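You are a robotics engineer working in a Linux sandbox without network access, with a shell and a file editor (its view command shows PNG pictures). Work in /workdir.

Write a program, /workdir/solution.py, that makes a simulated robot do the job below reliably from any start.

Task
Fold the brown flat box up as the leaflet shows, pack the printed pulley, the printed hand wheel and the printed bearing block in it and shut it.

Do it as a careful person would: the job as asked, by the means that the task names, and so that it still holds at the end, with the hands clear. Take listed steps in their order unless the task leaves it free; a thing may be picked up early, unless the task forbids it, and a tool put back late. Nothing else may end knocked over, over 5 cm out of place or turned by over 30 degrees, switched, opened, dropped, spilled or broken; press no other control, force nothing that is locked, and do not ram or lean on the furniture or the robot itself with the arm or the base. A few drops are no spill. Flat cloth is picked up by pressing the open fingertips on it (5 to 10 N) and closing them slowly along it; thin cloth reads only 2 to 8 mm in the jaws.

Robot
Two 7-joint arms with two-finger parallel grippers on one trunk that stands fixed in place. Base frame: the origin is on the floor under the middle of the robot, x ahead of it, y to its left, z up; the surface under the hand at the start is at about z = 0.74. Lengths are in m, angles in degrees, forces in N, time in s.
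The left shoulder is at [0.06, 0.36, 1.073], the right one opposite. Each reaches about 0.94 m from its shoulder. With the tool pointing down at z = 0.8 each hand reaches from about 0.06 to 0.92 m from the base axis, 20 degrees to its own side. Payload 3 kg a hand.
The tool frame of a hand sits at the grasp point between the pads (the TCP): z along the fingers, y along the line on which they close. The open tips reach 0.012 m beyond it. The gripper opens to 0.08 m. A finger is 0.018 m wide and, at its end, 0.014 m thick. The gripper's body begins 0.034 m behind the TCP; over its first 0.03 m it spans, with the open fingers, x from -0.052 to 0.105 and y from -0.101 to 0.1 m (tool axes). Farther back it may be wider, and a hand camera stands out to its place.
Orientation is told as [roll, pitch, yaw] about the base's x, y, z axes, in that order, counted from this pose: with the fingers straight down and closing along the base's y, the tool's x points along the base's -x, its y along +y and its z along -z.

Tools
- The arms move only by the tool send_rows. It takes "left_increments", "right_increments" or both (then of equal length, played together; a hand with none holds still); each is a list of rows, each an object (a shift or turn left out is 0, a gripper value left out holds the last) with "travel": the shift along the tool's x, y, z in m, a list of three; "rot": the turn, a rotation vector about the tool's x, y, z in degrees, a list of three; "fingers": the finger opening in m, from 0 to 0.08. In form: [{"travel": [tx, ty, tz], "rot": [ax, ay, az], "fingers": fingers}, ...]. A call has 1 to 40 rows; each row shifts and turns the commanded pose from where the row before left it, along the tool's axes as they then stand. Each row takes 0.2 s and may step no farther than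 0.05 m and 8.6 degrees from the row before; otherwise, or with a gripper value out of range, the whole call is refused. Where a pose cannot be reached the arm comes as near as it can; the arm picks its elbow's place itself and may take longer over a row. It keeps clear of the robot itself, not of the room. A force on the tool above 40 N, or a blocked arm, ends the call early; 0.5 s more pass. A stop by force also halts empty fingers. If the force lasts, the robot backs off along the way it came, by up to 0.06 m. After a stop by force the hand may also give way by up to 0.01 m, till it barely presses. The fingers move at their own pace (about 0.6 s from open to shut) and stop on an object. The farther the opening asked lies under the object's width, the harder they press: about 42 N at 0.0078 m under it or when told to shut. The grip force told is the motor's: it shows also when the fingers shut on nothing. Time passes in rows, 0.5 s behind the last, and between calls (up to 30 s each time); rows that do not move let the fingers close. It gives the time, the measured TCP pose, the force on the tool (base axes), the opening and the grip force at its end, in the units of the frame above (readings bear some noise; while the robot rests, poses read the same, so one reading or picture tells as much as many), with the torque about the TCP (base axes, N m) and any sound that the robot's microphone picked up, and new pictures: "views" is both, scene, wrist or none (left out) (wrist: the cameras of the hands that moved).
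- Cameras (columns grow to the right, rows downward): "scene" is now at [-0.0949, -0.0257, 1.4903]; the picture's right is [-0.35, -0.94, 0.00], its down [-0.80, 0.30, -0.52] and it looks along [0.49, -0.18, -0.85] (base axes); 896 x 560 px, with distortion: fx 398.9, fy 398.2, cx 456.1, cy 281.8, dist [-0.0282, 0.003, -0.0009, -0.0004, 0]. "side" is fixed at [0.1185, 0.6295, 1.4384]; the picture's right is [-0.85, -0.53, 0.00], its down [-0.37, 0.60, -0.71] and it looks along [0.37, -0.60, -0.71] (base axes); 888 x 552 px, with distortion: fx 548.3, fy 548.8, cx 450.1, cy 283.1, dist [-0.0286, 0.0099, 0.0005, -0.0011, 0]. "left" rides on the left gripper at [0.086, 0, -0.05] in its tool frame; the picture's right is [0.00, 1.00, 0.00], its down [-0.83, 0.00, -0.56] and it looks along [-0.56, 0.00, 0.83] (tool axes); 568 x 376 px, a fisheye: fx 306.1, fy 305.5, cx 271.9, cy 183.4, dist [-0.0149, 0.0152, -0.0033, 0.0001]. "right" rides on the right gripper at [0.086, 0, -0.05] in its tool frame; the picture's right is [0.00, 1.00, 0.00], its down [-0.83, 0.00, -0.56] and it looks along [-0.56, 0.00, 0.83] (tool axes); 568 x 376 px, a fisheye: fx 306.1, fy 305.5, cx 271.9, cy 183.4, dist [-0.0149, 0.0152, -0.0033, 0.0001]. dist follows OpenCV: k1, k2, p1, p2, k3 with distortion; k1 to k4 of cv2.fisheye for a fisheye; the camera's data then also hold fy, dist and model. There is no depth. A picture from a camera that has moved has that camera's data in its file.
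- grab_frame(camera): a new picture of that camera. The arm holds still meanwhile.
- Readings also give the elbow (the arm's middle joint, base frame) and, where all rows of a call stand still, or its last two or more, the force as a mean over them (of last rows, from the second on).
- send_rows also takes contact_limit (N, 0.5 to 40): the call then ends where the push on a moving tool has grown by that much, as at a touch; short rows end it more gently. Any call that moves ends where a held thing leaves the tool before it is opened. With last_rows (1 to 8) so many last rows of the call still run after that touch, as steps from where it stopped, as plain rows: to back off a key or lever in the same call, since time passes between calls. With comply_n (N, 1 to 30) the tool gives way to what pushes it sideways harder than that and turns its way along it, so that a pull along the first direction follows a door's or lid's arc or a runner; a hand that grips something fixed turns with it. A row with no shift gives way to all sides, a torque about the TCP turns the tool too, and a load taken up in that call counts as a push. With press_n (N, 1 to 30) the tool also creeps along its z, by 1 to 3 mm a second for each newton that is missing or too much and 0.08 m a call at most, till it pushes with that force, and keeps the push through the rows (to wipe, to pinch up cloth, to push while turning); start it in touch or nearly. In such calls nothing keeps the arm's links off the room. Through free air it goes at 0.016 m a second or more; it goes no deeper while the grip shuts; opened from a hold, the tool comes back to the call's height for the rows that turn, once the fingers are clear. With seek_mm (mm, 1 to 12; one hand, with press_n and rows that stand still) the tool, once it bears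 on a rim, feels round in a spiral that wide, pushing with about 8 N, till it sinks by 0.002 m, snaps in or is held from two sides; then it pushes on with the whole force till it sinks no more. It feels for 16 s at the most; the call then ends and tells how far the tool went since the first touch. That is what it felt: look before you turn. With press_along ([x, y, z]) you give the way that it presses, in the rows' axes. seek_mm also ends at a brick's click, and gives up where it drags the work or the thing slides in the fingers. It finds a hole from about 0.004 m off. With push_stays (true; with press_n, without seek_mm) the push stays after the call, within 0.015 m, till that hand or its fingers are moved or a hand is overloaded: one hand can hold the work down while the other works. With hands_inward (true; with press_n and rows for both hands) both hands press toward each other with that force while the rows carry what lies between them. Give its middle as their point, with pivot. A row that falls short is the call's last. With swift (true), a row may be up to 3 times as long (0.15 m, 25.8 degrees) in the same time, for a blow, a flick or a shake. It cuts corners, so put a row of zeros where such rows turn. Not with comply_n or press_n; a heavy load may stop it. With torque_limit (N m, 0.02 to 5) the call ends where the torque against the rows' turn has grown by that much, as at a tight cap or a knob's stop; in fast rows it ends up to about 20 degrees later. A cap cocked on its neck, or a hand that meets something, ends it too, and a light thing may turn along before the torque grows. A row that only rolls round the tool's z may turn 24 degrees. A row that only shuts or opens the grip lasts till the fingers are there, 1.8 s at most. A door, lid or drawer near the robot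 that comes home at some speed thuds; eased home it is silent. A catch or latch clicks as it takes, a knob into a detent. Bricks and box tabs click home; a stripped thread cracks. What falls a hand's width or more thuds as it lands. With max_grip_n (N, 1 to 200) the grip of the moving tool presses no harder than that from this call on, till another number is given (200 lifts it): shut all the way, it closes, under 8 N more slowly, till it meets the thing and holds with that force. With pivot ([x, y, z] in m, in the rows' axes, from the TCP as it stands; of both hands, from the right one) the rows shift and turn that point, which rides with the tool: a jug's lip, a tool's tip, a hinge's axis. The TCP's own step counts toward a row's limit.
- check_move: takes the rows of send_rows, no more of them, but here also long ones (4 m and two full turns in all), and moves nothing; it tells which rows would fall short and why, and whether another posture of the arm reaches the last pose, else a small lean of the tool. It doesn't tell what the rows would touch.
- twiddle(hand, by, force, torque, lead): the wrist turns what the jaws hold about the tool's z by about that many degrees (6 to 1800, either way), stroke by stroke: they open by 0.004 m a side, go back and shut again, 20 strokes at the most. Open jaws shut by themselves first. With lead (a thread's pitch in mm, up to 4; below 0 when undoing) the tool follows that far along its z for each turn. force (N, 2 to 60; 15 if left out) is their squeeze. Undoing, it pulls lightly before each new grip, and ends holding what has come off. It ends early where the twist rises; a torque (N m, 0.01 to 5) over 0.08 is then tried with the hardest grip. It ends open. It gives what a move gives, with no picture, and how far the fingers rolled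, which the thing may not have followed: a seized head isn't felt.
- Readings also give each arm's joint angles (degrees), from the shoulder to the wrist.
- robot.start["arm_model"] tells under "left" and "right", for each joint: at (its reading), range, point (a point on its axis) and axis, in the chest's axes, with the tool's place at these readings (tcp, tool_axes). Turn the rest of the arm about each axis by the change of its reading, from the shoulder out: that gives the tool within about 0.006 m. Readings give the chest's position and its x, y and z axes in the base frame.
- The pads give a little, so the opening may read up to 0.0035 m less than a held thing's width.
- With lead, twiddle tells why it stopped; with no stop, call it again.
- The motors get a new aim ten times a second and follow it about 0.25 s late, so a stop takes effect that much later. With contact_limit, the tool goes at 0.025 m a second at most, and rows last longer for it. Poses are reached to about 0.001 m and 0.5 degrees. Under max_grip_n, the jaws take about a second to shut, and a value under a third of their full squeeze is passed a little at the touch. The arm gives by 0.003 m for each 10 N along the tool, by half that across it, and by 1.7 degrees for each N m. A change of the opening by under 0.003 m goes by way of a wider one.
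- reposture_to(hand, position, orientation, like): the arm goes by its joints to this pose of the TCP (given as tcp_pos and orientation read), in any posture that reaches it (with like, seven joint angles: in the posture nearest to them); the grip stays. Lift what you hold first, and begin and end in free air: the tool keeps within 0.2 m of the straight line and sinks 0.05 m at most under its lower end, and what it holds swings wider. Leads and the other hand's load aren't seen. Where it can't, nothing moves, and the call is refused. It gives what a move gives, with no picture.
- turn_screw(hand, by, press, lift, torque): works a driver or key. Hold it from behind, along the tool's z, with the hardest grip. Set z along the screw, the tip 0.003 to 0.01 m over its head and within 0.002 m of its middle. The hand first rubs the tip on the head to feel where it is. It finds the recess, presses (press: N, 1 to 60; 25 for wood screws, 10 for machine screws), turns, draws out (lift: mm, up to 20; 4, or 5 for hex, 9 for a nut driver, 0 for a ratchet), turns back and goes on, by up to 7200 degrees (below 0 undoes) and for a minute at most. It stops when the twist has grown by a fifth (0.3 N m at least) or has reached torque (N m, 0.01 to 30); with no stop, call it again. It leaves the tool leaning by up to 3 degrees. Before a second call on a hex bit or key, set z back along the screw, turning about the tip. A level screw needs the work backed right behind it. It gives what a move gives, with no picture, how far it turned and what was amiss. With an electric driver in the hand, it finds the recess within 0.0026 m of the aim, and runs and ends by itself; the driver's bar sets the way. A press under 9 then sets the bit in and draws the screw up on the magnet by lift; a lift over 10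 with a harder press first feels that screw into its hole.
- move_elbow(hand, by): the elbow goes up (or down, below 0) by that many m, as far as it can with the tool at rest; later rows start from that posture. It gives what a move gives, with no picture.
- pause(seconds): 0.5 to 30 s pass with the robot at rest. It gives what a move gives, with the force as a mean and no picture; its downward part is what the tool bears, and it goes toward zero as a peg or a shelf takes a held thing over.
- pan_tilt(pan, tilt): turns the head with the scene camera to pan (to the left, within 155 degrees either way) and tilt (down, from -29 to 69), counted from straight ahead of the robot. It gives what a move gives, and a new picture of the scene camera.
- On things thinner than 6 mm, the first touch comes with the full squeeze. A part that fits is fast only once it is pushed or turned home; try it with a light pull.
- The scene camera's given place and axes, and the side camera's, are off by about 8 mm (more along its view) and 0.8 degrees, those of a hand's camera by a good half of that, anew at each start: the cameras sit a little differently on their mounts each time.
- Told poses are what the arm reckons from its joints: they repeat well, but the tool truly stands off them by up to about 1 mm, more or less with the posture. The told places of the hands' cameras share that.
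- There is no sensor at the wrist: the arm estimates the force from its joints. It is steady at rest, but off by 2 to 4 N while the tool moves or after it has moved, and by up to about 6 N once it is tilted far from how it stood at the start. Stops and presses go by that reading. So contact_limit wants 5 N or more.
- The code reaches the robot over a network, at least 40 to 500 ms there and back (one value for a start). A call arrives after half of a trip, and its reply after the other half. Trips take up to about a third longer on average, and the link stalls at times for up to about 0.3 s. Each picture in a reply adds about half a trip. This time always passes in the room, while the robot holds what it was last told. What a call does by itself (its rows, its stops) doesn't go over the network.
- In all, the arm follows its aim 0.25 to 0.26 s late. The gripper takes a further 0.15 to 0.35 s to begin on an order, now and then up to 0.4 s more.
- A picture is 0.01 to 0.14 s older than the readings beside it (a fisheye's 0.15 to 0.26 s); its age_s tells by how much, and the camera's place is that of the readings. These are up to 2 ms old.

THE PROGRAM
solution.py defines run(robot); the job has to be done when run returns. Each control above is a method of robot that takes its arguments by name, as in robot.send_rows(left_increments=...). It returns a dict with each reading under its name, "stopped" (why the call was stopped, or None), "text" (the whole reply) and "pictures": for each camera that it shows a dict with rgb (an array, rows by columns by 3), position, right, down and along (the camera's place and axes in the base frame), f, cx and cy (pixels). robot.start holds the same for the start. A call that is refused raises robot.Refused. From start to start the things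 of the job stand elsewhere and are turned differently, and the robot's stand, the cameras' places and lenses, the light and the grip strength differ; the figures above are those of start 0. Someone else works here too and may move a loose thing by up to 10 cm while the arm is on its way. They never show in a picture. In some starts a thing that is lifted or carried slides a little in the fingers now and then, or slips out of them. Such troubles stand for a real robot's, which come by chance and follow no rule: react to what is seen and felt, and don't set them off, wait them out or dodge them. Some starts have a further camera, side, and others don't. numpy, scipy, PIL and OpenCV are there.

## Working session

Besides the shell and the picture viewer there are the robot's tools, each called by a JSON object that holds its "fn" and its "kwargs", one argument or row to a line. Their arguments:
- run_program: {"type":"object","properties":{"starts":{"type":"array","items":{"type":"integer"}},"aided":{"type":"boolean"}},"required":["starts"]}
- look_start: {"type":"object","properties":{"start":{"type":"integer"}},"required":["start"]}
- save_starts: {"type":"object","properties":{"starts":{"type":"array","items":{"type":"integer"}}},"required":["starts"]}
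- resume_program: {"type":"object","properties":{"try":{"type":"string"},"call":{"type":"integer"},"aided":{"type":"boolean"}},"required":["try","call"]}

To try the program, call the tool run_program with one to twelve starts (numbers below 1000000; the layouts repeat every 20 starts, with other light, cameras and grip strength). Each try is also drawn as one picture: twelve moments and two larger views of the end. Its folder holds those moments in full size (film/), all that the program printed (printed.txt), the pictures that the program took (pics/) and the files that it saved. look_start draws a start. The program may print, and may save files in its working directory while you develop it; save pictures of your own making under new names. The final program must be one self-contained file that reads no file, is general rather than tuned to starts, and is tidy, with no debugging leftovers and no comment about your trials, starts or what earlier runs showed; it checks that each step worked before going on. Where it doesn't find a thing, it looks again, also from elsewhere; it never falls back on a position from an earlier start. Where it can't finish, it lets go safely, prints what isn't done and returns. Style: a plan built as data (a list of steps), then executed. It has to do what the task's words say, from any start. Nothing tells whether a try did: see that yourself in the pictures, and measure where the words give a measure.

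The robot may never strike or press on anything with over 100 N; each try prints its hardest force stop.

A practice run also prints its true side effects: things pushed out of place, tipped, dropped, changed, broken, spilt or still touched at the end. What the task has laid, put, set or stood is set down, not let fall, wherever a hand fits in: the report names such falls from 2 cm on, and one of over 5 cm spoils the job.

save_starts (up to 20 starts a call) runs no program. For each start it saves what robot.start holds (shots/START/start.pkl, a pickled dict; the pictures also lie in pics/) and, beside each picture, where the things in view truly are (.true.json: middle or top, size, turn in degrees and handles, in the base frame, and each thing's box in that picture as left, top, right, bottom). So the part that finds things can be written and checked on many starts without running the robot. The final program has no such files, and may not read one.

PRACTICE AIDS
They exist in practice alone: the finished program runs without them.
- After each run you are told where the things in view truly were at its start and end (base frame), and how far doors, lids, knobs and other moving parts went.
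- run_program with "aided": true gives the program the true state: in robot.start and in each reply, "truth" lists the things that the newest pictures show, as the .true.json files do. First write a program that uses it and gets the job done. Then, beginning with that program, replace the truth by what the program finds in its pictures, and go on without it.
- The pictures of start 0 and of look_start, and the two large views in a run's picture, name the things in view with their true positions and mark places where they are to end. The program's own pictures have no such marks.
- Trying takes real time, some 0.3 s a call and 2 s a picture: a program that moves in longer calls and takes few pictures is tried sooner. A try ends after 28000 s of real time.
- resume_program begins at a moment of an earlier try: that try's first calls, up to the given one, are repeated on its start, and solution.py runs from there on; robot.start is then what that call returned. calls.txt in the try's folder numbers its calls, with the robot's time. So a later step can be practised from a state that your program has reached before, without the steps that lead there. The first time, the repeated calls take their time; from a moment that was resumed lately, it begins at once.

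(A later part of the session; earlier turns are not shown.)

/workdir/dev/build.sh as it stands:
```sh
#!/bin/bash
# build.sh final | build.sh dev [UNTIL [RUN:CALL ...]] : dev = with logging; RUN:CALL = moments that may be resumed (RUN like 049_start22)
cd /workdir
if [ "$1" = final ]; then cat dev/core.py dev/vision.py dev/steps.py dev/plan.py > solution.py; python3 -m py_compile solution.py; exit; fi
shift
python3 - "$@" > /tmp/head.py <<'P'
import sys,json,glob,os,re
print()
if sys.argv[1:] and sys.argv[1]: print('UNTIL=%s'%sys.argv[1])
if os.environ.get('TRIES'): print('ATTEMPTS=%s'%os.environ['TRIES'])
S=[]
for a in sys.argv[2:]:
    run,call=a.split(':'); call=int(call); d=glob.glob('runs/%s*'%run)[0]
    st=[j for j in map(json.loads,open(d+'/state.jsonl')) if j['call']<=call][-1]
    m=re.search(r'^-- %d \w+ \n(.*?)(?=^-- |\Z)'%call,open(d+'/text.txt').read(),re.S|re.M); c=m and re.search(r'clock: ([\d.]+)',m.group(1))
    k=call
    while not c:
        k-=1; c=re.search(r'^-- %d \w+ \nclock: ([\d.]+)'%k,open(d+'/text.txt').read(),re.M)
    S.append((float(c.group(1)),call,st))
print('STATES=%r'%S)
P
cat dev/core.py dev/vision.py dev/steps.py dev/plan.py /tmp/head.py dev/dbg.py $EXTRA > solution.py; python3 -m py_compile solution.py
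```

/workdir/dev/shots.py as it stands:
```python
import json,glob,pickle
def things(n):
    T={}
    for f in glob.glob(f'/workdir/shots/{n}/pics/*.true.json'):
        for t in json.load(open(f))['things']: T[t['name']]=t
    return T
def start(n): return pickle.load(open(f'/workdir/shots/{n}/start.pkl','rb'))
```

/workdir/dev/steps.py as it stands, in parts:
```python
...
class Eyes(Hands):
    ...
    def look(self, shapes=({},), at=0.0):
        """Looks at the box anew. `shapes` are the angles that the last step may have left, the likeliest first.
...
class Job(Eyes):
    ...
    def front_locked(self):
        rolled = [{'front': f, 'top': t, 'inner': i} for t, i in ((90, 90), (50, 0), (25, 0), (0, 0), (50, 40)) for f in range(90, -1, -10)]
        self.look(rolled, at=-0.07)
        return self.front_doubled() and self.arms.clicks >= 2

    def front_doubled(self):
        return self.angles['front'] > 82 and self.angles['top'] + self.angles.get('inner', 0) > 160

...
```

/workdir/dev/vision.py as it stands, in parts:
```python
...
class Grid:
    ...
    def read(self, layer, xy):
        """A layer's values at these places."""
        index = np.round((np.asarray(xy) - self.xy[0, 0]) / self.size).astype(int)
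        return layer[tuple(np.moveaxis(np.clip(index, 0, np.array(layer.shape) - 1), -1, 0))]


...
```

```bash
cd /workdir; python3 - <<'P'
s=open('dev/steps.py').read()
old=s[s.index("        rolled = [{'front': f"):s.index("        return self.front_doubled() and")]
s=s.replace(old,'''        self.look([{'front': f, 'top': 90, 'inner': 90} for f in (90, 80, 70)]
                  + [{'front': f, 'top': t, 'inner': i} for t, i in ((50, 0), (25, 0), (0, 0), (50, 40)) for f in range(90, -1, -10)], at=-0.07)
''')
open('dev/steps.py','w').write(s)
P
(timeout 500 python3 dev/t_all.py "range(10)" > /tmp/a.txt 2>&1 &) ; timeout 500 python3 dev/t_all.py "range(10,20)" > /tmp/b.txt 2>&1; sleep 15; cat /tmp/a.txt /tmp/b.txt | sed 's/| nwing: f1[34]//; s/nwing: f1[34]//'; dev/build.sh dev && echo built
```

```text
0 [0.4  0.15] [0.46 0.12] [ 0.42 -0.07] [ 0.47 -0.07] 
1 [0.46 0.12] [0.45 0.12] [ 0.47 -0.07] [ 0.47 -0.07] 
2 [0.46 0.12] [0.45 0.12] [ 0.47 -0.07] [ 0.47 -0.01] 
3 [0.41 0.19] [0.46 0.14] [ 0.43 -0.06] [ 0.44 -0.  ] near: f17  | flap: f10
4 [0.46 0.12] [0.45 0.12] [ 0.47 -0.07] [ 0.47 -0.07] near: f17 
5 [0.46 0.16] [0.45 0.16] [ 0.47 -0.07] [ 0.47 -0.07] near: f20 
6 [0.4  0.14] [0.46 0.17] [ 0.42 -0.07] [ 0.47 -0.07] 
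7 [0.37 0.19] [0.44 0.2 ] [ 0.39 -0.07] [ 0.47 -0.03] near: f18 
8 [0.42 0.23] [0.47 0.18] [ 0.43 -0.07] [ 0.47 -0.01] near: f16 | far: L12 | fwing: L14 
9 [0.39 0.12] [0.46 0.12] [ 0.4  -0.07] [ 0.47 -0.03] near: f19 | far: L15 
10 [0.44 0.19] [0.43 0.19] [ 0.47 -0.07] [ 0.47 -0.02] near: f19 
11 [0.46 0.12] [0.45 0.12] [ 0.47 -0.07] [ 0.47 -0.07] 
12 [0.45 0.15] [0.46 0.15] [ 0.47 -0.07] [ 0.47 -0.07] near: f16 
13 [0.46 0.12] [0.45 0.12] [ 0.47 -0.07] [ 0.47 -0.07] near: f19 
14 [0.46 0.13] [0.45 0.13] [ 0.47 -0.07] [ 0.47 -0.07] 
15 [0.5  0.21] [0.49 0.21] [ 0.47 -0.07] [ 0.47 -0.01] near: f19 
16 [0.46 0.12] [0.45 0.12] [ 0.47 -0.07] [ 0.47 -0.07] near: f19 
17 [0.47 0.15] [0.48 0.14] [ 0.47 -0.07] [ 0.47 -0.07] 
18 [0.46 0.17] [0.45 0.17] [ 0.47 -0.06] [ 0.42 -0.  ] near: f18  | flap: f18
19 [0.47 0.15] [0.48 0.14] [ 0.47 -0.07] [ 0.47 -0.01] near: f17 
built
```

{"fn": "run_program", "kwargs": {
  "starts": [43,47,48,49,61,64,66,70,75,78],
  "aided": true
}}

```text
start 43: the program ran to its end; ended at 1100 s after 583 calls; force stops 9, the hardest at 53 N; side effects: none; picture: runs/055_start43/film.png
truly, at the start (base frame, m): brown flat box middle [0.401, 0.124, 0.741], turned 6.0 degrees; printed pulley middle [0.312, -0.058, 0.75], turned 125.0 degrees; brown flat box inside top [0.401, 0.126, 0.743], turned 6.0 degrees; printed hand wheel middle [0.354, -0.169, 0.75], turned -12.0 degrees; printed bearing block middle [0.579, -0.105, 0.75], turned -42.0 degrees; box leaflet middle [0.757, 0.165, 0.873], turned -93.0 degrees; brown flat box right back ear middle [0.501, 0.251, 0.741], turned to 0.0 degrees (shut 90.0, open 0.0); cloth tray middle [0.55, -0.36, 0.76], turned -90.0 degrees; brown flat box right side middle [0.513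, 0.135, 0.741], turned to 0.0 degrees (shut 90.0, open 0.0); brown flat box right lid wing middle [0.48, 0.365, 0.741], turned to 0.0 degrees (shut 90.0, open 0.0); brown flat box right front ear middle [0.524, 0.018, 0.741], turned to -0.0 degrees (shut 90.0, open 0.0); brown flat box back wall middle [0.39, 0.241, 0.741], turned to -0.0 degrees (shut 90.0, open 0.0); brown flat box inner wall middle [0.418, -0.05, 0.741], turned to -0.0 degrees (shut 90.0, open 0.0); brown flat box lid middle [0.379, 0.352, 0.741], turned to 0.0 degrees (shut 90.0, open 0.0); brown flat box wall top middle [0.416, -0.022, 0.741], turned to -0.0 degrees (shut 90.0, open 0.0); brown flat box front wall middle [0.413, 0.007, 0.741], turned to -0.0 degrees (shut 90.0, open 0.0)
truly, at the end (base frame, m): brown flat box middle [0.471, -0.049, 0.741], turned 0.0 degrees; printed pulley middle [0.427, -0.019, 0.753], turned 122.0 degrees; brown flat box inside top [0.471, -0.047, 0.743], turned 0.0 degrees; printed hand wheel middle [0.507, -0.018, 0.753], turned -14.0 degrees; printed bearing block middle [0.468, -0.076, 0.753], turned 0.0 degrees; cloth tray middle [0.55, -0.36, 0.76], turned -90.0 degrees; brown flat box wall top middle [0.47, -0.137, 0.792], turned to 91.7 degrees (shut 90.0, open 0.0); brown flat box right front ear middle [0.528, -0.137, 0.767], turned to 89.6 degrees (shut 90.0, open 0.0); brown flat box front wall middle [0.47, -0.141, 0.767], turned to 89.4 degrees (shut 90.0, open 0.0); brown flat box inner wall middle [0.47, -0.133, 0.767], turned to 87.5 degrees (shut 90.0, open 0.0); brown flat box left front ear middle [0.413, -0.137, 0.767], turned to 89.6 degrees (shut 90.0, open 0.0); brown flat box lid flap middle [0.471, 0.001, 0.954], turned to 53.3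 degrees (shut 90.0, open 0.0); brown flat box right side middle [0.557, -0.049, 0.767], turned to 89.4 degrees (shut 90.0, open 0.0); brown flat box right lid wing middle [0.553, 0.027, 0.862], turned to 89.6 degrees (shut 90.0, open 0.0); brown flat box left side middle [0.384, -0.048, 0.767], turned to 89.4 degrees (shut 90.0, open 0.0); brown flat box lid middle [0.471, 0.047, 0.865], turned to 54.6 degrees (shut 90.0, open 0.0)
truly, parts that move: brown flat box right back ear turns from 90 (shut) to 0 (open) degrees: 0 at the start, -13.8 to 152 on the way, 88.7 at the end; brown flat box right side turns from 90 (shut) to 0 (open) degrees: 0 at the start, 0 to 141.3 on the way, 89.4 at the end; brown flat box right lid wing turns from 90 (shut) to 0 (open) degrees: 0 at the start, 0 to 156.3 on the way, 89.6 at the end; brown flat box right front ear turns from 90 (shut) to 0 (open) degrees: -0 at the start, -13.8 to 150.8 on the way, 89.6 at the end; brown flat box back wall turns from 90 (shut) to 0 (open) degrees: -0 at the start, -1.6 to 90.5 on the way, 53 at the end; brown flat box inner wall turns from 90 (shut) to 0 (open) degrees: -0 at the start, -0.7 to 107.4 on the way, 87.5 at the end; brown flat box lid turns from 90 (shut) to 0 (open) degrees: 0 at the start, -0.9 to 87.7 on the way, 54.6 at the end; brown flat box wall top turns from 90 (shut) to 0 (open) degrees: -0 at the start, -1.1 to 98.2 on the way, 91.7 at the end
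raise the back wall and shut the lid: a move was cut short: stopped in row 5 (left hand): the force on the tool passed its limit at 46 N (the readings are from after the stop); the commanded pose is now the measured one
raise the back wall and shut the lid: a move was cut short: stopped in row 5 (left hand): the force on the tool passed its limit at 53 N (the readings are from after the stop); the commanded pose is now the measured one
raise the back wall and shut the lid: a move was cut short: stopped in row 5 (left hand): the force on the tool passed its limit at 43 N (the readings are from after the stop); the commanded pose is now the measured one
raise the back wall and shut the lid: a move was cut short: stopped in row 5 (left hand): the force on the tool passed its limit at 50 N (the readings are from after the stop); the commanded pose is now the measured one
Not done: raise the back wall and shut the lid

start 47: the program ran to its end; ended at 561 s after 308 calls; force stops 12, the hardest at 43 N; side effects: none; picture: runs/055_start47/film.png
truly, at the start (base frame, m): brown flat box middle [0.398, 0.258, 0.741], turned 2.0 degrees; printed pulley middle [0.32, -0.148, 0.75], turned 18.0 degrees; brown flat box inside top [0.398, 0.26, 0.743], turned 2.0 degrees; printed hand wheel middle [0.402, -0.069, 0.75], turned 58.0 degrees; printed bearing block middle [0.503, -0.024, 0.75], turned -43.0 degrees; box leaflet middle [0.705, 0.276, 0.873], turned -88.0 degrees; brown flat box right back ear middle [0.506, 0.378, 0.741], turned to 0.0 degrees (shut 90.0, open 0.0); brown flat box right side middle [0.51, 0.261, 0.741], turned to 0.0 degrees (shut 90.0, open 0.0); brown flat box back wall middle [0.394, 0.375, 0.741], turned to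 -0.0 degrees (shut 90.0, open 0.0); brown flat box right lid wing middle [0.493, 0.493, 0.741], turned to 0.0 degrees (shut 90.0, open 0.0); brown flat box inner wall middle [0.402, 0.084, 0.741], turned to 0.0 degrees (shut 90.0, open 0.0); brown flat box lid middle [0.391, 0.487, 0.741], turned to 0.0 degrees (shut 90.0, open 0.0); brown flat box right front ear middle [0.513, 0.144, 0.741], turned to -0.0 degrees (shut 90.0, open 0.0); brown flat box wall top middle [0.402, 0.112, 0.741], turned to -0.0 degrees (shut 90.0, open 0.0); brown flat box front wall middle [0.401, 0.141, 0.741], turned to -0.0 degrees (shut 90.0, open 0.0); brown flat box left back ear middle [0.282, 0.372, 0.741], turned to 0.0 degrees (shut 90.0, open 0.0)
truly, at the end (base frame, m): brown flat box middle [0.438, 0.22, 0.741], turned 1.0 degrees; printed pulley middle [0.32, -0.148, 0.75], turned 18.0 degrees; brown flat box inside top [0.438, 0.222, 0.743], turned 1.0 degrees; printed hand wheel middle [0.402, -0.069, 0.75], turned 58.0 degrees; printed bearing block middle [0.457, -0.016, 0.75], turned -46.0 degrees; brown flat box right lid wing middle [0.537, 0.454, 0.742], turned to 0.2 degrees (shut 90.0, open 0.0); cloth tray middle [0.5, -0.36, 0.76], turned -90.0 degrees; brown flat box lid middle [0.435, 0.449, 0.741], turned to 0.0 degrees (shut 90.0, open 0.0); brown flat box lid flap middle [0.434, 0.556, 0.742], turned to 0.2 degrees (shut 90.0, open 0.0); brown flat box right back ear middle [0.497, 0.309, 0.769], turned to 88.5 degrees (shut 90.0, open 0.0); brown flat box back wall middle [0.436, 0.337, 0.741], turned to -0.0 degrees (shut 90.0, open 0.0); box leaflet middle [0.705, 0.276, 0.873], turned -88.0 degrees; brown flat box left lid wing middle [0.333, 0.451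, 0.742], turned to 0.0 degrees (shut 90.0, open 0.0); brown flat box left back ear middle [0.376, 0.308, 0.77], turned to 87.8 degrees (shut 90.0, open 0.0); brown flat box right side middle [0.526, 0.221, 0.767], turned to 85.5 degrees (shut 90.0, open 0.0); tray panel middle [0.655, -0.59, 0.765], turned -90.0 degrees
truly, parts that move: brown flat box right back ear turns from 90 (shut) to 0 (open) degrees: 0 at the start, -20.7 to 151.8 on the way, 88.5 at the end; brown flat box right side turns from 90 (shut) to 0 (open) degrees: 0 at the start, 0 to 143.6 on the way, 85.5 at the end; brown flat box back wall turns from 90 (shut) to 0 (open) degrees: -0 at the start, -0.3 to 0.5 on the way, -0 at the end; brown flat box right lid wing turns from 90 (shut) to 0 (open) degrees: 0 at the start, 0 to 0.2 on the way, 0.2 at the end; brown flat box inner wall turns from 90 (shut) to 0 (open) degrees: 0 at the start, 0 to 1 on the way, 0.3 at the end; brown flat box lid turns from 90 (shut) to 0 (open) degrees: 0 at the start, -0.1 to 0.3 on the way, 0 at the end; brown flat box right front ear turns from 90 (shut) to 0 (open) degrees: -0 at the start, -20.8 to 150.7 on the way, 87.8 at the end; brown flat box wall top turns from 90 (shut) to 0 (open) degrees: -0 at the start, -0.1 to 0.7 on the way, 0.2 at the end
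raise the front wall: a move was cut short: stopped in row 13 (right hand): the force on the tool passed its limit at 43 N (the readings are from after the stop); the commanded pose is now the measured one
raise the front wall: a move was cut short: stopped in row 13 (right hand): the force on the tool passed its limit at 40 N (the readings are from after the stop); the commanded pose is now the measured one
raise the front wall: a move was cut short: stopped in row 13 (right hand): the force on the tool passed its limit at 41 N (the readings are from after the stop); the commanded pose is now the measured one
raise the front wall: a move was cut short: stopped in row 14 (right hand): the force on the tool passed its limit at 41 N (the readings are from after the stop); the commanded pose is now the measured one
raise the front wall: a move was cut short: stopped in row 12 (right hand): the force on the tool passed its limit at 40 N (the readings are from after the stop); the commanded pose is now the measured one
Not done: raise the front wall; roll the front wall over and lock it; pack the pulley; pack the hand wheel; pack the bearing block; make room for the wings; fold the far wing in; fold the near wing in; make room for the lid; fold the flap in; raise the back wall and shut the lid

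start 48: the program ran to its end; ended at 1343 s after 650 calls; force stops 4, the hardest at 40 N; side effects: none; picture: runs/055_start48/film.png
truly, at the start (base frame, m): brown flat box middle [0.474, 0.153, 0.741], turned -4.0 degrees; printed pulley middle [0.322, -0.022, 0.75], turned -141.0 degrees; brown flat box inside top [0.474, 0.155, 0.743], turned -4.0 degrees; printed hand wheel middle [0.454, -0.104, 0.75], turned 96.0 degrees; printed bearing block middle [0.615, -0.074, 0.75], turned -101.0 degrees; brown flat box back wall middle [0.482, 0.27, 0.741], turned to -0.0 degrees (shut 90.0, open 0.0); brown flat box left back ear middle [0.37, 0.277, 0.741], turned to 0.0 degrees (shut 90.0, open 0.0); brown flat box left side middle [0.362, 0.161, 0.741], turned to 0.0 degrees (shut 90.0, open 0.0); cloth tray middle [0.55, -0.36, 0.76], turned -90.0 degrees; brown flat box right back ear middle [0.594, 0.262, 0.741], turned to 0.0 degrees (shut 90.0, open 0.0); brown flat box right side middle [0.586, 0.146, 0.741], turned to 0.0 degrees (shut 90.0, open 0.0); brown flat box lid middle [0.489, 0.382, 0.741], turned to 0.0 degrees (shut 90.0, open 0.0); brown flat box front wall middle [0.467, 0.036, 0.741], turned to -0.0 degrees (shut 90.0, open 0.0); brown flat box left lid wing middle [0.388, 0.392, 0.741], turned to 0.0 degrees (shut 90.0, open 0.0); box leaflet middle [0.744, 0.329, 0.873], turned -91.0 degrees; brown flat box right lid wing middle [0.591, 0.379, 0.741], turned to 0.0 degrees (shut 90.0, open 0.0)
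truly, at the end (base frame, m): brown flat box middle [0.471, -0.014, 0.741], turned 0.0 degrees; printed pulley middle [0.43, 0.012, 0.753], turned -125.0 degrees; brown flat box inside top [0.471, -0.012, 0.743], turned 0.0 degrees; printed hand wheel middle [0.507, 0.014, 0.753], turned 94.0 degrees; printed bearing block middle [0.467, -0.043, 0.753], turned -179.0 degrees; cloth tray middle [0.55, -0.36, 0.76], turned -90.0 degrees; brown flat box wall top middle [0.471, -0.102, 0.793], turned to 89.4 degrees (shut 90.0, open 0.0); brown flat box right front ear middle [0.529, -0.102, 0.767], turned to 89.6 degrees (shut 90.0, open 0.0); brown flat box front wall middle [0.471, -0.105, 0.767], turned to 89.4 degrees (shut 90.0, open 0.0); box leaflet middle [0.744, 0.329, 0.873], turned -91.0 degrees; brown flat box inner wall middle [0.471, -0.098, 0.767], turned to 89.8 degrees (shut 90.0, open 0.0); brown flat box lid flap middle [0.471, -0.094, 0.765], turned to 85.6 degrees (shut 90.0, open 0.0); brown flat box left front ear middle [0.414, -0.102, 0.767], turned to 89.6 degrees (shut 90.0, open 0.0); brown flat box right side middle [0.557, -0.013, 0.767], turned to 89.6 degrees (shut 90.0, open 0.0); brown flat box lid middle [0.471, -0.007, 0.789], turned to 94.2 degrees (shut 90.0, open 0.0); brown flat box right lid wing middle [0.552, -0.009, 0.769], turned to 92.9 degrees (shut 90.0, open 0.0)
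truly, parts that move: brown flat box back wall turns from 90 (shut) to 0 (open) degrees: -0 at the start, -2.7 to 90.5 on the way, 88 at the end; brown flat box left back ear turns from 90 (shut) to 0 (open) degrees: 0 at the start, -8.9 to 149.5 on the way, 90 at the end; brown flat box left side turns from 90 (shut) to 0 (open) degrees: 0 at the start, 0 to 138.9 on the way, 89.2 at the end; brown flat box right back ear turns from 90 (shut) to 0 (open) degrees: 0 at the start, -17.7 to 151.3 on the way, 90 at the end; brown flat box right side turns from 90 (shut) to 0 (open) degrees: 0 at the start, 0 to 142.5 on the way, 89.6 at the end; brown flat box lid turns from 90 (shut) to 0 (open) degrees: 0 at the start, -0.9 to 94.2 on the way, 94.2 at the end; brown flat box front wall turns from 90 (shut) to 0 (open) degrees: -0 at the start, -0.1 to 90.7 on the way, 89.4 at the end; brown flat box left lid wing turns from 90 (shut) to 0 (open) degrees: 0 at the start, 0 to 157.1 on the way, 93.1 at the end
fold the near side up: a panel could not be lifted
fold the near side up: a panel could not be lifted
The box is folded, packed and shut.

start 49: the program ran to its end; ended at 948 s after 527 calls; force stops 0; side effects: none; picture: runs/055_start49/film.png
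truly, at the start (base frame, m): brown flat box middle [0.425, 0.117, 0.741], turned 10.0 degrees; printed pulley middle [0.607, -0.095, 0.75], turned -88.0 degrees; brown flat box inside top [0.425, 0.119, 0.743], turned 10.0 degrees; printed hand wheel middle [0.494, -0.201, 0.75], turned -50.0 degrees; printed bearing block middle [0.665, -0.013, 0.75], turned 104.0 degrees; box leaflet middle [0.768, 0.288, 0.873], turned -107.0 degrees; brown flat box right back ear middle [0.514, 0.252, 0.741], turned to 0.0 degrees (shut 90.0, open 0.0); brown flat box right side middle [0.536, 0.137, 0.741], turned to 0.0 degrees (shut 90.0, open 0.0); brown flat box right lid wing middle [0.484, 0.364, 0.741], turned to 0.0 degrees (shut 90.0, open 0.0); brown flat box back wall middle [0.404, 0.233, 0.741], turned to -0.0 degrees (shut 90.0, open 0.0); brown flat box right front ear middle [0.556, 0.022, 0.741], turned to -0.0 degrees (shut 90.0, open 0.0); brown flat box lid middle [0.384, 0.343, 0.741], turned to 0.0 degrees (shut 90.0, open 0.0); cloth tray middle [0.55, -0.36, 0.76], turned -90.0 degrees; brown flat box front wall middle [0.446, 0.002, 0.741], turned to -0.0 degrees (shut 90.0, open 0.0); brown flat box inner wall middle [0.456, -0.054, 0.741], turned to 0.0 degrees (shut 90.0, open 0.0); brown flat box left back ear middle [0.294, 0.212, 0.741], turned to 0.0 degrees (shut 90.0, open 0.0)
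truly, at the end (base frame, m): brown flat box middle [0.47, -0.018, 0.741], turned 0.0 degrees; printed pulley middle [0.427, 0.008, 0.753], turned -89.0 degrees; brown flat box inside top [0.47, -0.016, 0.743], turned 0.0 degrees; printed hand wheel middle [0.509, 0.011, 0.753], turned -41.0 degrees; printed bearing block middle [0.465, -0.048, 0.753], turned 1.0 degrees; cloth tray middle [0.55, -0.36, 0.76], turned -90.0 degrees; brown flat box wall top middle [0.47, -0.106, 0.793], turned to 89.4 degrees (shut 90.0, open 0.0); brown flat box right front ear middle [0.527, -0.106, 0.767], turned to 89.6 degrees (shut 90.0, open 0.0); brown flat box front wall middle [0.47, -0.11, 0.767], turned to 89.4 degrees (shut 90.0, open 0.0); brown flat box inner wall middle [0.47, -0.103, 0.767], turned to 89.8 degrees (shut 90.0, open 0.0); brown flat box lid flap middle [0.47, -0.098, 0.765], turned to 85.7 degrees (shut 90.0, open 0.0); brown flat box left front ear middle [0.413, -0.107, 0.767], turned to 89.6 degrees (shut 90.0, open 0.0); box leaflet middle [0.768, 0.288, 0.873], turned -107.0 degrees; brown flat box right side middle [0.556, -0.017, 0.767], turned to 89.6 degrees (shut 90.0, open 0.0); brown flat box right lid wing middle [0.55, -0.013, 0.769], turned to 94.3 degrees (shut 90.0, open 0.0); brown flat box lid middle [0.47, -0.011, 0.789], turned to 94.1 degrees (shut 90.0, open 0.0)
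truly, parts that move: brown flat box right back ear turns from 90 (shut) to 0 (open) degrees: 0 at the start, -11.4 to 151.1 on the way, 89.9 at the end; brown flat box right side turns from 90 (shut) to 0 (open) degrees: 0 at the start, 0 to 140.1 on the way, 89.6 at the end; brown flat box right lid wing turns from 90 (shut) to 0 (open) degrees: 0 at the start, 0 to 159.6 on the way, 94.3 at the end; brown flat box back wall turns from 90 (shut) to 0 (open) degrees: -0 at the start, -2.5 to 90.5 on the way, 88 at the end; brown flat box right front ear turns from 90 (shut) to 0 (open) degrees: -0 at the start, -11.5 to 150.4 on the way, 89.6 at the end; brown flat box lid turns from 90 (shut) to 0 (open) degrees: 0 at the start, -0.3 to 94.1 on the way, 94.1 at the end; brown flat box front wall turns from 90 (shut) to 0 (open) degrees: -0 at the start, -1 to 90.6 on the way, 89.4 at the end; brown flat box inner wall turns from 90 (shut) to 0 (open) degrees: 0 at the start, -0.8 to 107.4 on the way, 89.8 at the end
The box is folded, packed and shut.

start 61: the program ran to its end; ended at 1098 s after 521 calls; force stops 0; side effects: none; picture: runs/055_start61/film.png
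truly, at the start (base frame, m): brown flat box middle [0.525, 0.082, 0.741], turned 32.0 degrees; printed pulley middle [0.72, -0.213, 0.75], turned 57.0 degrees; brown flat box inside top [0.524, 0.083, 0.743], turned 32.0 degrees; printed hand wheel middle [0.568, -0.245, 0.75], turned -73.0 degrees; printed bearing block middle [0.542, -0.161, 0.75], turned 73.0 degrees; brown flat box right side middle [0.619, 0.142, 0.741], turned to -0.0 degrees (shut 90.0, open 0.0); brown flat box right back ear middle [0.556, 0.24, 0.741], turned to 0.0 degrees (shut 90.0, open 0.0); brown flat box back wall middle [0.462, 0.181, 0.741], turned to -0.0 degrees (shut 90.0, open 0.0); cloth tray middle [0.65, -0.46, 0.76], turned -90.0 degrees; brown flat box right front ear middle [0.682, 0.043, 0.741], turned to -0.0 degrees (shut 90.0, open 0.0); brown flat box front wall middle [0.588, -0.017, 0.741], turned to -0.0 degrees (shut 90.0, open 0.0); brown flat box right lid wing middle [0.486, 0.333, 0.741], turned to 0.0 degrees (shut 90.0, open 0.0); brown flat box wall top middle [0.603, -0.041, 0.741], turned to -0.0 degrees (shut 90.0, open 0.0); brown flat box left side middle [0.43, 0.022, 0.741], turned to 0.0 degrees (shut 90.0, open 0.0); brown flat box lid middle [0.402, 0.275, 0.741], turned to -0.0 degrees (shut 90.0, open 0.0); brown flat box left back ear middle [0.367, 0.12, 0.741], turned to 0.0 degrees (shut 90.0, open 0.0)
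truly, at the end (base frame, m): brown flat box middle [0.469, -0.073, 0.741], turned 0.0 degrees; printed pulley middle [0.427, -0.042, 0.753], turned 52.0 degrees; brown flat box inside top [0.469, -0.071, 0.743], turned 0.0 degrees; printed hand wheel middle [0.51, -0.044, 0.753], turned -49.0 degrees; printed bearing block middle [0.467, -0.102, 0.753], turned 0.0 degrees; brown flat box wall top middle [0.469, -0.161, 0.793], turned to 89.7 degrees (shut 90.0, open 0.0); brown flat box right front ear middle [0.526, -0.161, 0.767], turned to 89.6 degrees (shut 90.0, open 0.0); brown flat box front wall middle [0.469, -0.164, 0.767], turned to 89.4 degrees (shut 90.0, open 0.0); brown flat box inner wall middle [0.469, -0.157, 0.767], turned to 89.5 degrees (shut 90.0, open 0.0); brown flat box lid flap middle [0.469, -0.153, 0.765], turned to 85.5 degrees (shut 90.0, open 0.0); brown flat box left front ear middle [0.411, -0.161, 0.767], turned to 89.6 degrees (shut 90.0, open 0.0); cloth tray middle [0.65, -0.46, 0.76], turned -90.0 degrees; brown flat box right side middle [0.555, -0.072, 0.767], turned to 89.6 degrees (shut 90.0, open 0.0); brown flat box right lid wing middle [0.55, -0.068, 0.769], turned to 92.9 degrees (shut 90.0, open 0.0); brown flat box lid middle [0.469, -0.066, 0.789], turned to 94.3 degrees (shut 90.0, open 0.0); brown flat box left lid wing middle [0.388, -0.068, 0.769], turned to 93.2 degrees (shut 90.0, open 0.0)
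truly, parts that move: brown flat box right side turns from 90 (shut) to 0 (open) degrees: -0 at the start, -0 to 137.5 on the way, 89.6 at the end; brown flat box right back ear turns from 90 (shut) to 0 (open) degrees: 0 at the start, -6 to 151.2 on the way, 89.8 at the end; brown flat box back wall turns from 90 (shut) to 0 (open) degrees: -0 at the start, -1.5 to 90.5 on the way, 87.8 at the end; brown flat box right front ear turns from 90 (shut) to 0 (open) degrees: -0 at the start, -6 to 151 on the way, 89.6 at the end; brown flat box front wall turns from 90 (shut) to 0 (open) degrees: -0 at the start, -0.1 to 91.1 on the way, 89.4 at the end; brown flat box right lid wing turns from 90 (shut) to 0 (open) degrees: 0 at the start, -0.1 to 157.2 on the way, 92.9 at the end; brown flat box wall top turns from 90 (shut) to 0 (open) degrees: -0 at the start, -0.9 to 97.8 on the way, 89.7 at the end; brown flat box left side turns from 90 (shut) to 0 (open) degrees: 0 at the start, 0 to 140.7 on the way, 89.5 at the end
The box is folded, packed and shut.

start 64: the program ran to its end; ended at 934 s after 517 calls; force stops 1, the hardest at 40 N; side effects: none; picture: runs/055_start64/film.png
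truly, at the start (base frame, m): brown flat box middle [0.518, 0.104, 0.741], turned -8.0 degrees; printed pulley middle [0.4, -0.256, 0.75], turned -48.0 degrees; brown flat box inside top [0.518, 0.106, 0.743], turned -8.0 degrees; printed hand wheel middle [0.506, -0.191, 0.75], turned 146.0 degrees; printed bearing block middle [0.721, -0.093, 0.75], turned 88.0 degrees; brown flat box right side middle [0.629, 0.088, 0.741], turned to 0.0 degrees (shut 90.0, open 0.0); brown flat box right back ear middle [0.646, 0.203, 0.741], turned to 0.0 degrees (shut 90.0, open 0.0); brown flat box back wall middle [0.535, 0.22, 0.741], turned to -0.0 degrees (shut 90.0, open 0.0); brown flat box right front ear middle [0.612, -0.029, 0.741], turned to -0.0 degrees (shut 90.0, open 0.0); brown flat box front wall middle [0.501, -0.012, 0.741], turned to -0.0 degrees (shut 90.0, open 0.0); brown flat box left side middle [0.407, 0.12, 0.741], turned to 0.0 degrees (shut 90.0, open 0.0); brown flat box wall top middle [0.497, -0.041, 0.741], turned to -0.0 degrees (shut 90.0, open 0.0); brown flat box left back ear middle [0.424, 0.236, 0.741], turned to 0.0 degrees (shut 90.0, open 0.0); brown flat box right lid wing middle [0.652, 0.319, 0.741], turned to 0.0 degrees (shut 90.0, open 0.0); brown flat box lid middle [0.551, 0.331, 0.741], turned to 0.0 degrees (shut 90.0, open 0.0); brown flat box inner wall middle [0.493, -0.069, 0.741], turned to 0.0 degrees (shut 90.0, open 0.0)
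truly, at the end (base frame, m): brown flat box middle [0.47, -0.079, 0.741], turned 0.0 degrees; printed pulley middle [0.429, -0.05, 0.753], turned -54.0 degrees; brown flat box inside top [0.47, -0.077, 0.743], turned 0.0 degrees; printed hand wheel middle [0.507, -0.051, 0.753], turned 139.0 degrees; printed bearing block middle [0.467, -0.108, 0.753], turned 0.0 degrees; brown flat box wall top middle [0.469, -0.167, 0.793], turned to 89.8 degrees (shut 90.0, open 0.0); brown flat box right front ear middle [0.526, -0.167, 0.767], turned to 89.6 degrees (shut 90.0, open 0.0); brown flat box front wall middle [0.469, -0.171, 0.767], turned to 89.4 degrees (shut 90.0, open 0.0); brown flat box inner wall middle [0.469, -0.163, 0.767], turned to 89.4 degrees (shut 90.0, open 0.0); brown flat box lid flap middle [0.469, -0.159, 0.765], turned to 86.4 degrees (shut 90.0, open 0.0); cloth tray middle [0.6, -0.46, 0.76], turned -90.0 degrees; brown flat box left front ear middle [0.412, -0.167, 0.767], turned to 89.6 degrees (shut 90.0, open 0.0); brown flat box right side middle [0.556, -0.079, 0.767], turned to 89.6 degrees (shut 90.0, open 0.0); brown flat box right lid wing middle [0.551, -0.076, 0.769], turned to 91.9 degrees (shut 90.0, open 0.0); brown flat box lid middle [0.47, -0.073, 0.789], turned to 93.6 degrees (shut 90.0, open 0.0); brown flat box left lid wing middle [0.388, -0.075, 0.769], turned to 92.4 degrees (shut 90.0, open 0.0)
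truly, parts that move: brown flat box right side turns from 90 (shut) to 0 (open) degrees: 0 at the start, 0 to 141.1 on the way, 89.6 at the end; brown flat box right back ear turns from 90 (shut) to 0 (open) degrees: 0 at the start, -13.5 to 152 on the way, 89.5 at the end; brown flat box back wall turns from 90 (shut) to 0 (open) degrees: -0 at the start, -1 to 90.5 on the way, 88.6 at the end; brown flat box right front ear turns from 90 (shut) to 0 (open) degrees: -0 at the start, -13.5 to 150.3 on the way, 89.6 at the end; brown flat box front wall turns from 90 (shut) to 0 (open) degrees: -0 at the start, -1.3 to 91.2 on the way, 89.4 at the end; brown flat box left side turns from 90 (shut) to 0 (open) degrees: 0 at the start, 0 to 140.9 on the way, 90.9 at the end; brown flat box wall top turns from 90 (shut) to 0 (open) degrees: -0 at the start, -0.8 to 98.4 on the way, 89.8 at the end; brown flat box left back ear turns from 90 (shut) to 0 (open) degrees: 0 at the start, -13 to 150.8 on the way, 89.5 at the end
The box is folded, packed and shut.

start 66: the program ran to its end; ended at 1064 s after 532 calls; force stops 0; side effects: none; picture: runs/055_start66/film.png
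truly, at the start (base frame, m): brown flat box middle [0.473, 0.158, 0.741], turned 23.0 degrees; printed pulley middle [0.465, -0.104, 0.75], turned -101.0 degrees; brown flat box inside top [0.472, 0.16, 0.743], turned 23.0 degrees; printed hand wheel middle [0.62, -0.118, 0.75], turned -46.0 degrees; printed bearing block middle [0.377, -0.167, 0.75], turned -99.0 degrees; brown flat box right back ear middle [0.531, 0.309, 0.741], turned to 0.0 degrees (shut 90.0, open 0.0); brown flat box back wall middle [0.428, 0.267, 0.741], turned to -0.0 degrees (shut 90.0, open 0.0); brown flat box right side middle [0.576, 0.202, 0.741], turned to 0.0 degrees (shut 90.0, open 0.0); box leaflet middle [0.747, 0.258, 0.873], turned -84.0 degrees; brown flat box right lid wing middle [0.477, 0.412, 0.741], turned to 0.0 degrees (shut 90.0, open 0.0); brown flat box lid middle [0.384, 0.37, 0.741], turned to 0.0 degrees (shut 90.0, open 0.0); cloth tray middle [0.55, -0.41, 0.76], turned -90.0 degrees; brown flat box inner wall middle [0.541, -0.003, 0.741], turned to 0.0 degrees (shut 90.0, open 0.0); brown flat box left back ear middle [0.324, 0.223, 0.741], turned to 0.0 degrees (shut 90.0, open 0.0); brown flat box wall top middle [0.53, 0.024, 0.741], turned to -0.0 degrees (shut 90.0, open 0.0); brown flat box left front ear middle [0.415, 0.007, 0.741], turned to -0.0 degrees (shut 90.0, open 0.0)
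truly, at the end (base frame, m): brown flat box middle [0.471, -0.064, 0.741], turned 0.0 degrees; printed pulley middle [0.429, -0.036, 0.753], turned -102.0 degrees; brown flat box inside top [0.471, -0.063, 0.743], turned 0.0 degrees; printed hand wheel middle [0.511, -0.04, 0.753], turned -51.0 degrees; printed bearing block middle [0.47, -0.093, 0.753], turned -179.0 degrees; brown flat box wall top middle [0.472, -0.153, 0.793], turned to 89.7 degrees (shut 90.0, open 0.0); cloth tray middle [0.55, -0.41, 0.76], turned -90.0 degrees; brown flat box right front ear middle [0.529, -0.152, 0.767], turned to 89.6 degrees (shut 90.0, open 0.0); brown flat box front wall middle [0.472, -0.156, 0.767], turned to 89.4 degrees (shut 90.0, open 0.0); brown flat box inner wall middle [0.472, -0.149, 0.767], turned to 89.5 degrees (shut 90.0, open 0.0); brown flat box lid flap middle [0.472, -0.145, 0.765], turned to 86.0 degrees (shut 90.0, open 0.0); brown flat box left front ear middle [0.415, -0.153, 0.767], turned to 89.6 degrees (shut 90.0, open 0.0); brown flat box right side middle [0.558, -0.064, 0.767], turned to 89.5 degrees (shut 90.0, open 0.0); brown flat box lid middle [0.471, -0.058, 0.789], turned to 93.9 degrees (shut 90.0, open 0.0); brown flat box right lid wing middle [0.552, -0.06, 0.769], turned to 93.0 degrees (shut 90.0, open 0.0); box leaflet middle [0.747, 0.258, 0.873], turned -84.0 degrees
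truly, parts that move: brown flat box right back ear turns from 90 (shut) to 0 (open) degrees: 0 at the start, -12.7 to 151.6 on the way, 89.7 at the end; brown flat box back wall turns from 90 (shut) to 0 (open) degrees: -0 at the start, -1.2 to 90.5 on the way, 88.1 at the end; brown flat box right side turns from 90 (shut) to 0 (open) degrees: 0 at the start, 0 to 140.7 on the way, 89.5 at the end; brown flat box right lid wing turns from 90 (shut) to 0 (open) degrees: 0 at the start, 0 to 157.6 on the way, 93 at the end; brown flat box lid turns from 90 (shut) to 0 (open) degrees: 0 at the start, -0.8 to 93.9 on the way, 93.9 at the end; brown flat box inner wall turns from 90 (shut) to 0 (open) degrees: 0 at the start, -0.7 to 108.9 on the way, 89.5 at the end; brown flat box left back ear turns from 90 (shut) to 0 (open) degrees: 0 at the start, -14.1 to 150.5 on the way, 89.7 at the end; brown flat box wall top turns from 90 (shut) to 0 (open) degrees: -0 at the start, -1 to 98.4 on the way, 89.7 at the end
pack the hand wheel: the hand wheel is not in the jaws
The box is folded, packed and shut.

start 70: the program ran to its end; ended at 968 s after 511 calls; force stops 0; side effects: none; picture: runs/055_start70/film.png
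truly, at the start (base frame, m): brown flat box middle [0.456, 0.218, 0.741], turned -20.0 degrees; printed pulley middle [0.368, -0.083, 0.75], turned 8.0 degrees; brown flat box inside top [0.457, 0.219, 0.743], turned -20.0 degrees; printed hand wheel middle [0.642, -0.064, 0.75], turned 177.0 degrees; printed bearing block middle [0.507, -0.045, 0.75], turned -58.0 degrees; brown flat box back wall middle [0.497, 0.328, 0.741], turned to -0.0 degrees (shut 90.0, open 0.0); brown flat box right back ear middle [0.602, 0.288, 0.741], turned to 0.0 degrees (shut 90.0, open 0.0); brown flat box right lid wing middle [0.633, 0.4, 0.741], turned to 0.0 degrees (shut 90.0, open 0.0); brown flat box lid middle [0.536, 0.433, 0.741], turned to 0.0 degrees (shut 90.0, open 0.0); cloth tray middle [0.55, -0.36, 0.76], turned -90.0 degrees; brown flat box left lid wing middle [0.442, 0.471, 0.741], turned to 0.0 degrees (shut 90.0, open 0.0); brown flat box left back ear middle [0.392, 0.366, 0.741], turned to 0.0 degrees (shut 90.0, open 0.0); brown flat box right side middle [0.562, 0.179, 0.741], turned to 0.0 degrees (shut 90.0, open 0.0); brown flat box lid flap middle [0.574, 0.533, 0.741], turned to 0.0 degrees (shut 90.0, open 0.0); brown flat box right front ear middle [0.521, 0.069, 0.741], turned to -0.0 degrees (shut 90.0, open 0.0); box leaflet middle [0.845, 0.228, 0.873], turned -85.0 degrees
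truly, at the end (base frame, m): brown flat box middle [0.469, -0.011, 0.741], turned 1.0 degrees; printed pulley middle [0.427, 0.016, 0.753], turned 3.0 degrees; brown flat box inside top [0.469, -0.01, 0.743], turned 1.0 degrees; printed hand wheel middle [0.505, 0.017, 0.753], turned 172.0 degrees; printed bearing block middle [0.468, -0.04, 0.753], turned -180.0 degrees; cloth tray middle [0.55, -0.36, 0.76], turned -90.0 degrees; brown flat box wall top middle [0.47, -0.1, 0.793], turned to 90.1 degrees (shut 90.0, open 0.0); brown flat box right front ear middle [0.527, -0.099, 0.767], turned to 89.6 degrees (shut 90.0, open 0.0); brown flat box front wall middle [0.47, -0.103, 0.767], turned to 89.4 degrees (shut 90.0, open 0.0); brown flat box inner wall middle [0.47, -0.096, 0.767], turned to 89.1 degrees (shut 90.0, open 0.0); brown flat box lid flap middle [0.47, -0.092, 0.765], turned to 85.7 degrees (shut 90.0, open 0.0); brown flat box left front ear middle [0.412, -0.1, 0.767], turned to 89.6 degrees (shut 90.0, open 0.0); brown flat box right side middle [0.556, -0.011, 0.767], turned to 89.6 degrees (shut 90.0, open 0.0); brown flat box lid middle [0.469, -0.004, 0.789], turned to 94.1 degrees (shut 90.0, open 0.0); brown flat box right lid wing middle [0.55, -0.006, 0.769], turned to 93.3 degrees (shut 90.0, open 0.0); brown flat box left lid wing middle [0.389, -0.008, 0.769], turned to 94.7 degrees (shut 90.0, open 0.0)
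truly, parts that move: brown flat box back wall turns from 90 (shut) to 0 (open) degrees: -0 at the start, -1.3 to 90.5 on the way, 87.9 at the end; brown flat box right back ear turns from 90 (shut) to 0 (open) degrees: 0 at the start, -5.9 to 152.1 on the way, 89.8 at the end; brown flat box right lid wing turns from 90 (shut) to 0 (open) degrees: 0 at the start, -0.1 to 158.1 on the way, 93.3 at the end; brown flat box lid turns from 90 (shut) to 0 (open) degrees: 0 at the start, -0.9 to 94.1 on the way, 94.1 at the end; brown flat box left lid wing turns from 90 (shut) to 0 (open) degrees: 0 at the start, -0.1 to 160.7 on the way, 94.7 at the end; brown flat box left back ear turns from 90 (shut) to 0 (open) degrees: 0 at the start, -16.6 to 150.6 on the way, 89.8 at the end; brown flat box right side turns from 90 (shut) to 0 (open) degrees: 0 at the start, 0 to 137.5 on the way, 89.6 at the end; brown flat box lid flap turns from 90 (shut) to 0 (open) degrees: 0 at the start, 0 to 111.1 on the way, 85.7 at the end
The box is folded, packed and shut.

start 75: the program ran to its end; ended at 556 s after 267 calls; force stops 0; side effects: none; picture: runs/055_start75/film.png
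truly, at the start (base frame, m): brown flat box middle [0.527, 0.221, 0.741], turned 29.0 degrees; printed pulley middle [0.451, -0.059, 0.75], turned 36.0 degrees; brown flat box inside top [0.526, 0.222, 0.743], turned 29.0 degrees; printed hand wheel middle [0.526, -0.152, 0.75], turned 12.0 degrees; printed bearing block middle [0.608, -0.09, 0.75], turned -23.0 degrees; brown flat box back wall middle [0.471, 0.323, 0.741], turned to -0.0 degrees (shut 90.0, open 0.0); brown flat box right back ear middle [0.569, 0.377, 0.741], turned to 0.0 degrees (shut 90.0, open 0.0); brown flat box right side middle [0.626, 0.275, 0.741], turned to -0.0 degrees (shut 90.0, open 0.0); brown flat box left back ear middle [0.373, 0.269, 0.741], turned to 0.0 degrees (shut 90.0, open 0.0); brown flat box left side middle [0.429, 0.167, 0.741], turned to 0.0 degrees (shut 90.0, open 0.0); brown flat box lid middle [0.417, 0.422, 0.741], turned to -0.0 degrees (shut 90.0, open 0.0); brown flat box front wall middle [0.584, 0.118, 0.741], turned to -0.0 degrees (shut 90.0, open 0.0); brown flat box right lid wing middle [0.504, 0.474, 0.741], turned to 0.0 degrees (shut 90.0, open 0.0); brown flat box right front ear middle [0.682, 0.172, 0.741], turned to -0.0 degrees (shut 90.0, open 0.0); brown flat box wall top middle [0.598, 0.093, 0.741], turned to -0.0 degrees (shut 90.0, open 0.0); brown flat box left lid wing middle [0.326, 0.375, 0.741], turned to 0.0 degrees (shut 90.0, open 0.0)
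truly, at the end (base frame, m): brown flat box middle [0.453, 0.206, 0.741], turned 7.0 degrees; printed pulley middle [0.451, -0.059, 0.75], turned 36.0 degrees; brown flat box inside top [0.453, 0.207, 0.743], turned 7.0 degrees; printed hand wheel middle [0.526, -0.152, 0.75], turned 12.0 degrees; printed bearing block middle [0.608, -0.09, 0.75], turned -23.0 degrees; brown flat box right lid wing middle [0.524, 0.449, 0.742], turned to 0.2 degrees (shut 90.0, open 0.0); cloth tray middle [0.65, -0.36, 0.76], turned -90.0 degrees; brown flat box right back ear middle [0.528, 0.333, 0.767], turned to -1.1 degrees (shut 90.0, open 0.0); brown flat box lid middle [0.424, 0.433, 0.741], turned to -0.0 degrees (shut 90.0, open 0.0); brown flat box lid flap middle [0.41, 0.54, 0.742], turned to 0.2 degrees (shut 90.0, open 0.0); brown flat box back wall middle [0.438, 0.322, 0.741], turned to 0.0 degrees (shut 90.0, open 0.0); brown flat box left lid wing middle [0.322, 0.423, 0.741], turned to -0.0 degrees (shut 90.0, open 0.0); brown flat box left back ear middle [0.38, 0.286, 0.771], turned to 88.3 degrees (shut 90.0, open 0.0); brown flat box right side middle [0.542, 0.217, 0.767], turned to 82.9 degrees (shut 90.0, open 0.0); brown flat box inner wall middle [0.475, 0.033, 0.742], turned to -0.0 degrees (shut 90.0, open 0.0); brown flat box left side middle [0.364, 0.194, 0.767], turned to 82.1 degrees (shut 90.0, open 0.0)
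truly, parts that move: brown flat box back wall turns from 90 (shut) to 0 (open) degrees: -0 at the start, -0.6 to 0.6 on the way, 0 at the end; brown flat box right back ear turns from 90 (shut) to 0 (open) degrees: 0 at the start, -10.1 to 0.1 on the way, -1.1 at the end; brown flat box right side turns from 90 (shut) to 0 (open) degrees: -0 at the start, -0 to 139.5 on the way, 82.9 at the end; brown flat box left back ear turns from 90 (shut) to 0 (open) degrees: 0 at the start, -14.7 to 150.8 on the way, 88.3 at the end; brown flat box left side turns from 90 (shut) to 0 (open) degrees: 0 at the start, 0 to 141.7 on the way, 82.1 at the end; brown flat box lid turns from 90 (shut) to 0 (open) degrees: -0 at the start, -0.1 to 0.4 on the way, -0 at the end; brown flat box front wall turns from 90 (shut) to 0 (open) degrees: -0 at the start, -0 to 0.3 on the way, 0.1 at the end; brown flat box right lid wing turns from 90 (shut) to 0 (open) degrees: 0 at the start, 0 to 0.2 on the way, 0.2 at the end
fold the near back ear in: the jaws did not close on the card as they should
fold the near back ear in: the jaws did not close on the card as they should
fold the near back ear in: the jaws did not close on the card as they should
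fold the near back ear in: the jaws did not close on the card as they should
Not done: fold the near back ear in; fold the far back ear in; raise the front wall; roll the front wall over and lock it; pack the pulley; pack the hand wheel; pack the bearing block; make room for the wings; fold the far wing in; fold the near wing in; make room for the lid; fold the flap in; raise the back wall and shut the lid

start 78: the program ran to its end; ended at 1214 s after 621 calls; force stops 0; side effects: none; picture: runs/055_start78/film.png
truly, at the start (base frame, m): brown flat box middle [0.398, 0.236, 0.741], turned 6.0 degrees; printed pulley middle [0.562, -0.145, 0.75], turned -159.0 degrees; brown flat box inside top [0.398, 0.238, 0.743], turned 6.0 degrees; printed hand wheel middle [0.374, -0.085, 0.75], turned -14.0 degrees; printed bearing block middle [0.326, -0.18, 0.75], turned -1.0 degrees; brown flat box right back ear middle [0.497, 0.364, 0.741], turned to 0.0 degrees (shut 90.0, open 0.0); brown flat box right side middle [0.51, 0.248, 0.741], turned to 0.0 degrees (shut 90.0, open 0.0); brown flat box inner wall middle [0.417, 0.063, 0.741], turned to 0.0 degrees (shut 90.0, open 0.0); box leaflet middle [0.809, 0.218, 0.873], turned -91.0 degrees; cloth tray middle [0.55, -0.36, 0.76], turned -90.0 degrees; brown flat box back wall middle [0.386, 0.353, 0.741], turned to -0.0 degrees (shut 90.0, open 0.0); brown flat box wall top middle [0.414, 0.091, 0.741], turned to -0.0 degrees (shut 90.0, open 0.0); brown flat box right lid wing middle [0.475, 0.479, 0.741], turned to 0.0 degrees (shut 90.0, open 0.0); brown flat box right front ear middle [0.522, 0.132, 0.741], turned to -0.0 degrees (shut 90.0, open 0.0); brown flat box front wall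 middle [0.411, 0.12, 0.741], turned to -0.0 degrees (shut 90.0, open 0.0); brown flat box lid middle [0.374, 0.464, 0.741], turned to 0.0 degrees (shut 90.0, open 0.0)
truly, at the end (base frame, m): brown flat box middle [0.473, -0.024, 0.741], turned 1.0 degrees; printed pulley middle [0.413, -0.085, 0.753], turned -104.0 degrees; brown flat box inside top [0.473, -0.023, 0.743], turned 1.0 degrees; printed hand wheel middle [0.533, -0.081, 0.753], turned -66.0 degrees; printed bearing block middle [0.468, -0.089, 0.753], turned 1.0 degrees; cloth tray middle [0.55, -0.36, 0.76], turned -90.0 degrees; brown flat box wall top middle [0.475, -0.113, 0.793], turned to 90.1 degrees (shut 90.0, open 0.0); brown flat box lid flap middle [0.475, -0.104, 0.789], turned to 90.7 degrees (shut 90.0, open 0.0); brown flat box right front ear middle [0.532, -0.112, 0.767], turned to 89.6 degrees (shut 90.0, open 0.0); brown flat box front wall middle [0.475, -0.116, 0.767], turned to 89.4 degrees (shut 90.0, open 0.0); brown flat box inner wall middle [0.475, -0.109, 0.767], turned to 89.1 degrees (shut 90.0, open 0.0); brown flat box left front ear middle [0.417, -0.114, 0.767], turned to 89.6 degrees (shut 90.0, open 0.0); brown flat box right lid wing middle [0.556, -0.02, 0.782], turned to 87.7 degrees (shut 90.0, open 0.0); brown flat box lid middle [0.473, -0.016, 0.801], turned to 87.2 degrees (shut 90.0, open 0.0); brown flat box right side middle [0.56, -0.023, 0.767], turned to 89.2 degrees (shut 90.0, open 0.0); brown flat box left lid wing middle [0.39, -0.023, 0.782], turned to 87.7 degrees (shut 90.0, open 0.0)
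truly, parts that move: brown flat box right back ear turns from 90 (shut) to 0 (open) degrees: 0 at the start, -12.8 to 151.6 on the way, 89.4 at the end; brown flat box right side turns from 90 (shut) to 0 (open) degrees: 0 at the start, 0 to 140.8 on the way, 89.2 at the end; brown flat box inner wall turns from 90 (shut) to 0 (open) degrees: 0 at the start, -0.6 to 107.8 on the way, 89.1 at the end; brown flat box back wall turns from 90 (shut) to 0 (open) degrees: -0 at the start, -1.6 to 90.5 on the way, 87.1 at the end; brown flat box wall top turns from 90 (shut) to 0 (open) degrees: -0 at the start, -0.9 to 98.3 on the way, 90.1 at the end; brown flat box right lid wing turns from 90 (shut) to 0 (open) degrees: 0 at the start, -0.1 to 156.7 on the way, 87.7 at the end; brown flat box right front ear turns from 90 (shut) to 0 (open) degrees: -0 at the start, -12.8 to 150.1 on the way, 89.6 at the end; brown flat box front wall turns from 90 (shut) to 0 (open) degrees: -0 at the start, -2.1 to 91.2 on the way, 89.4 at the end
Not done: raise the back wall and shut the lid
```

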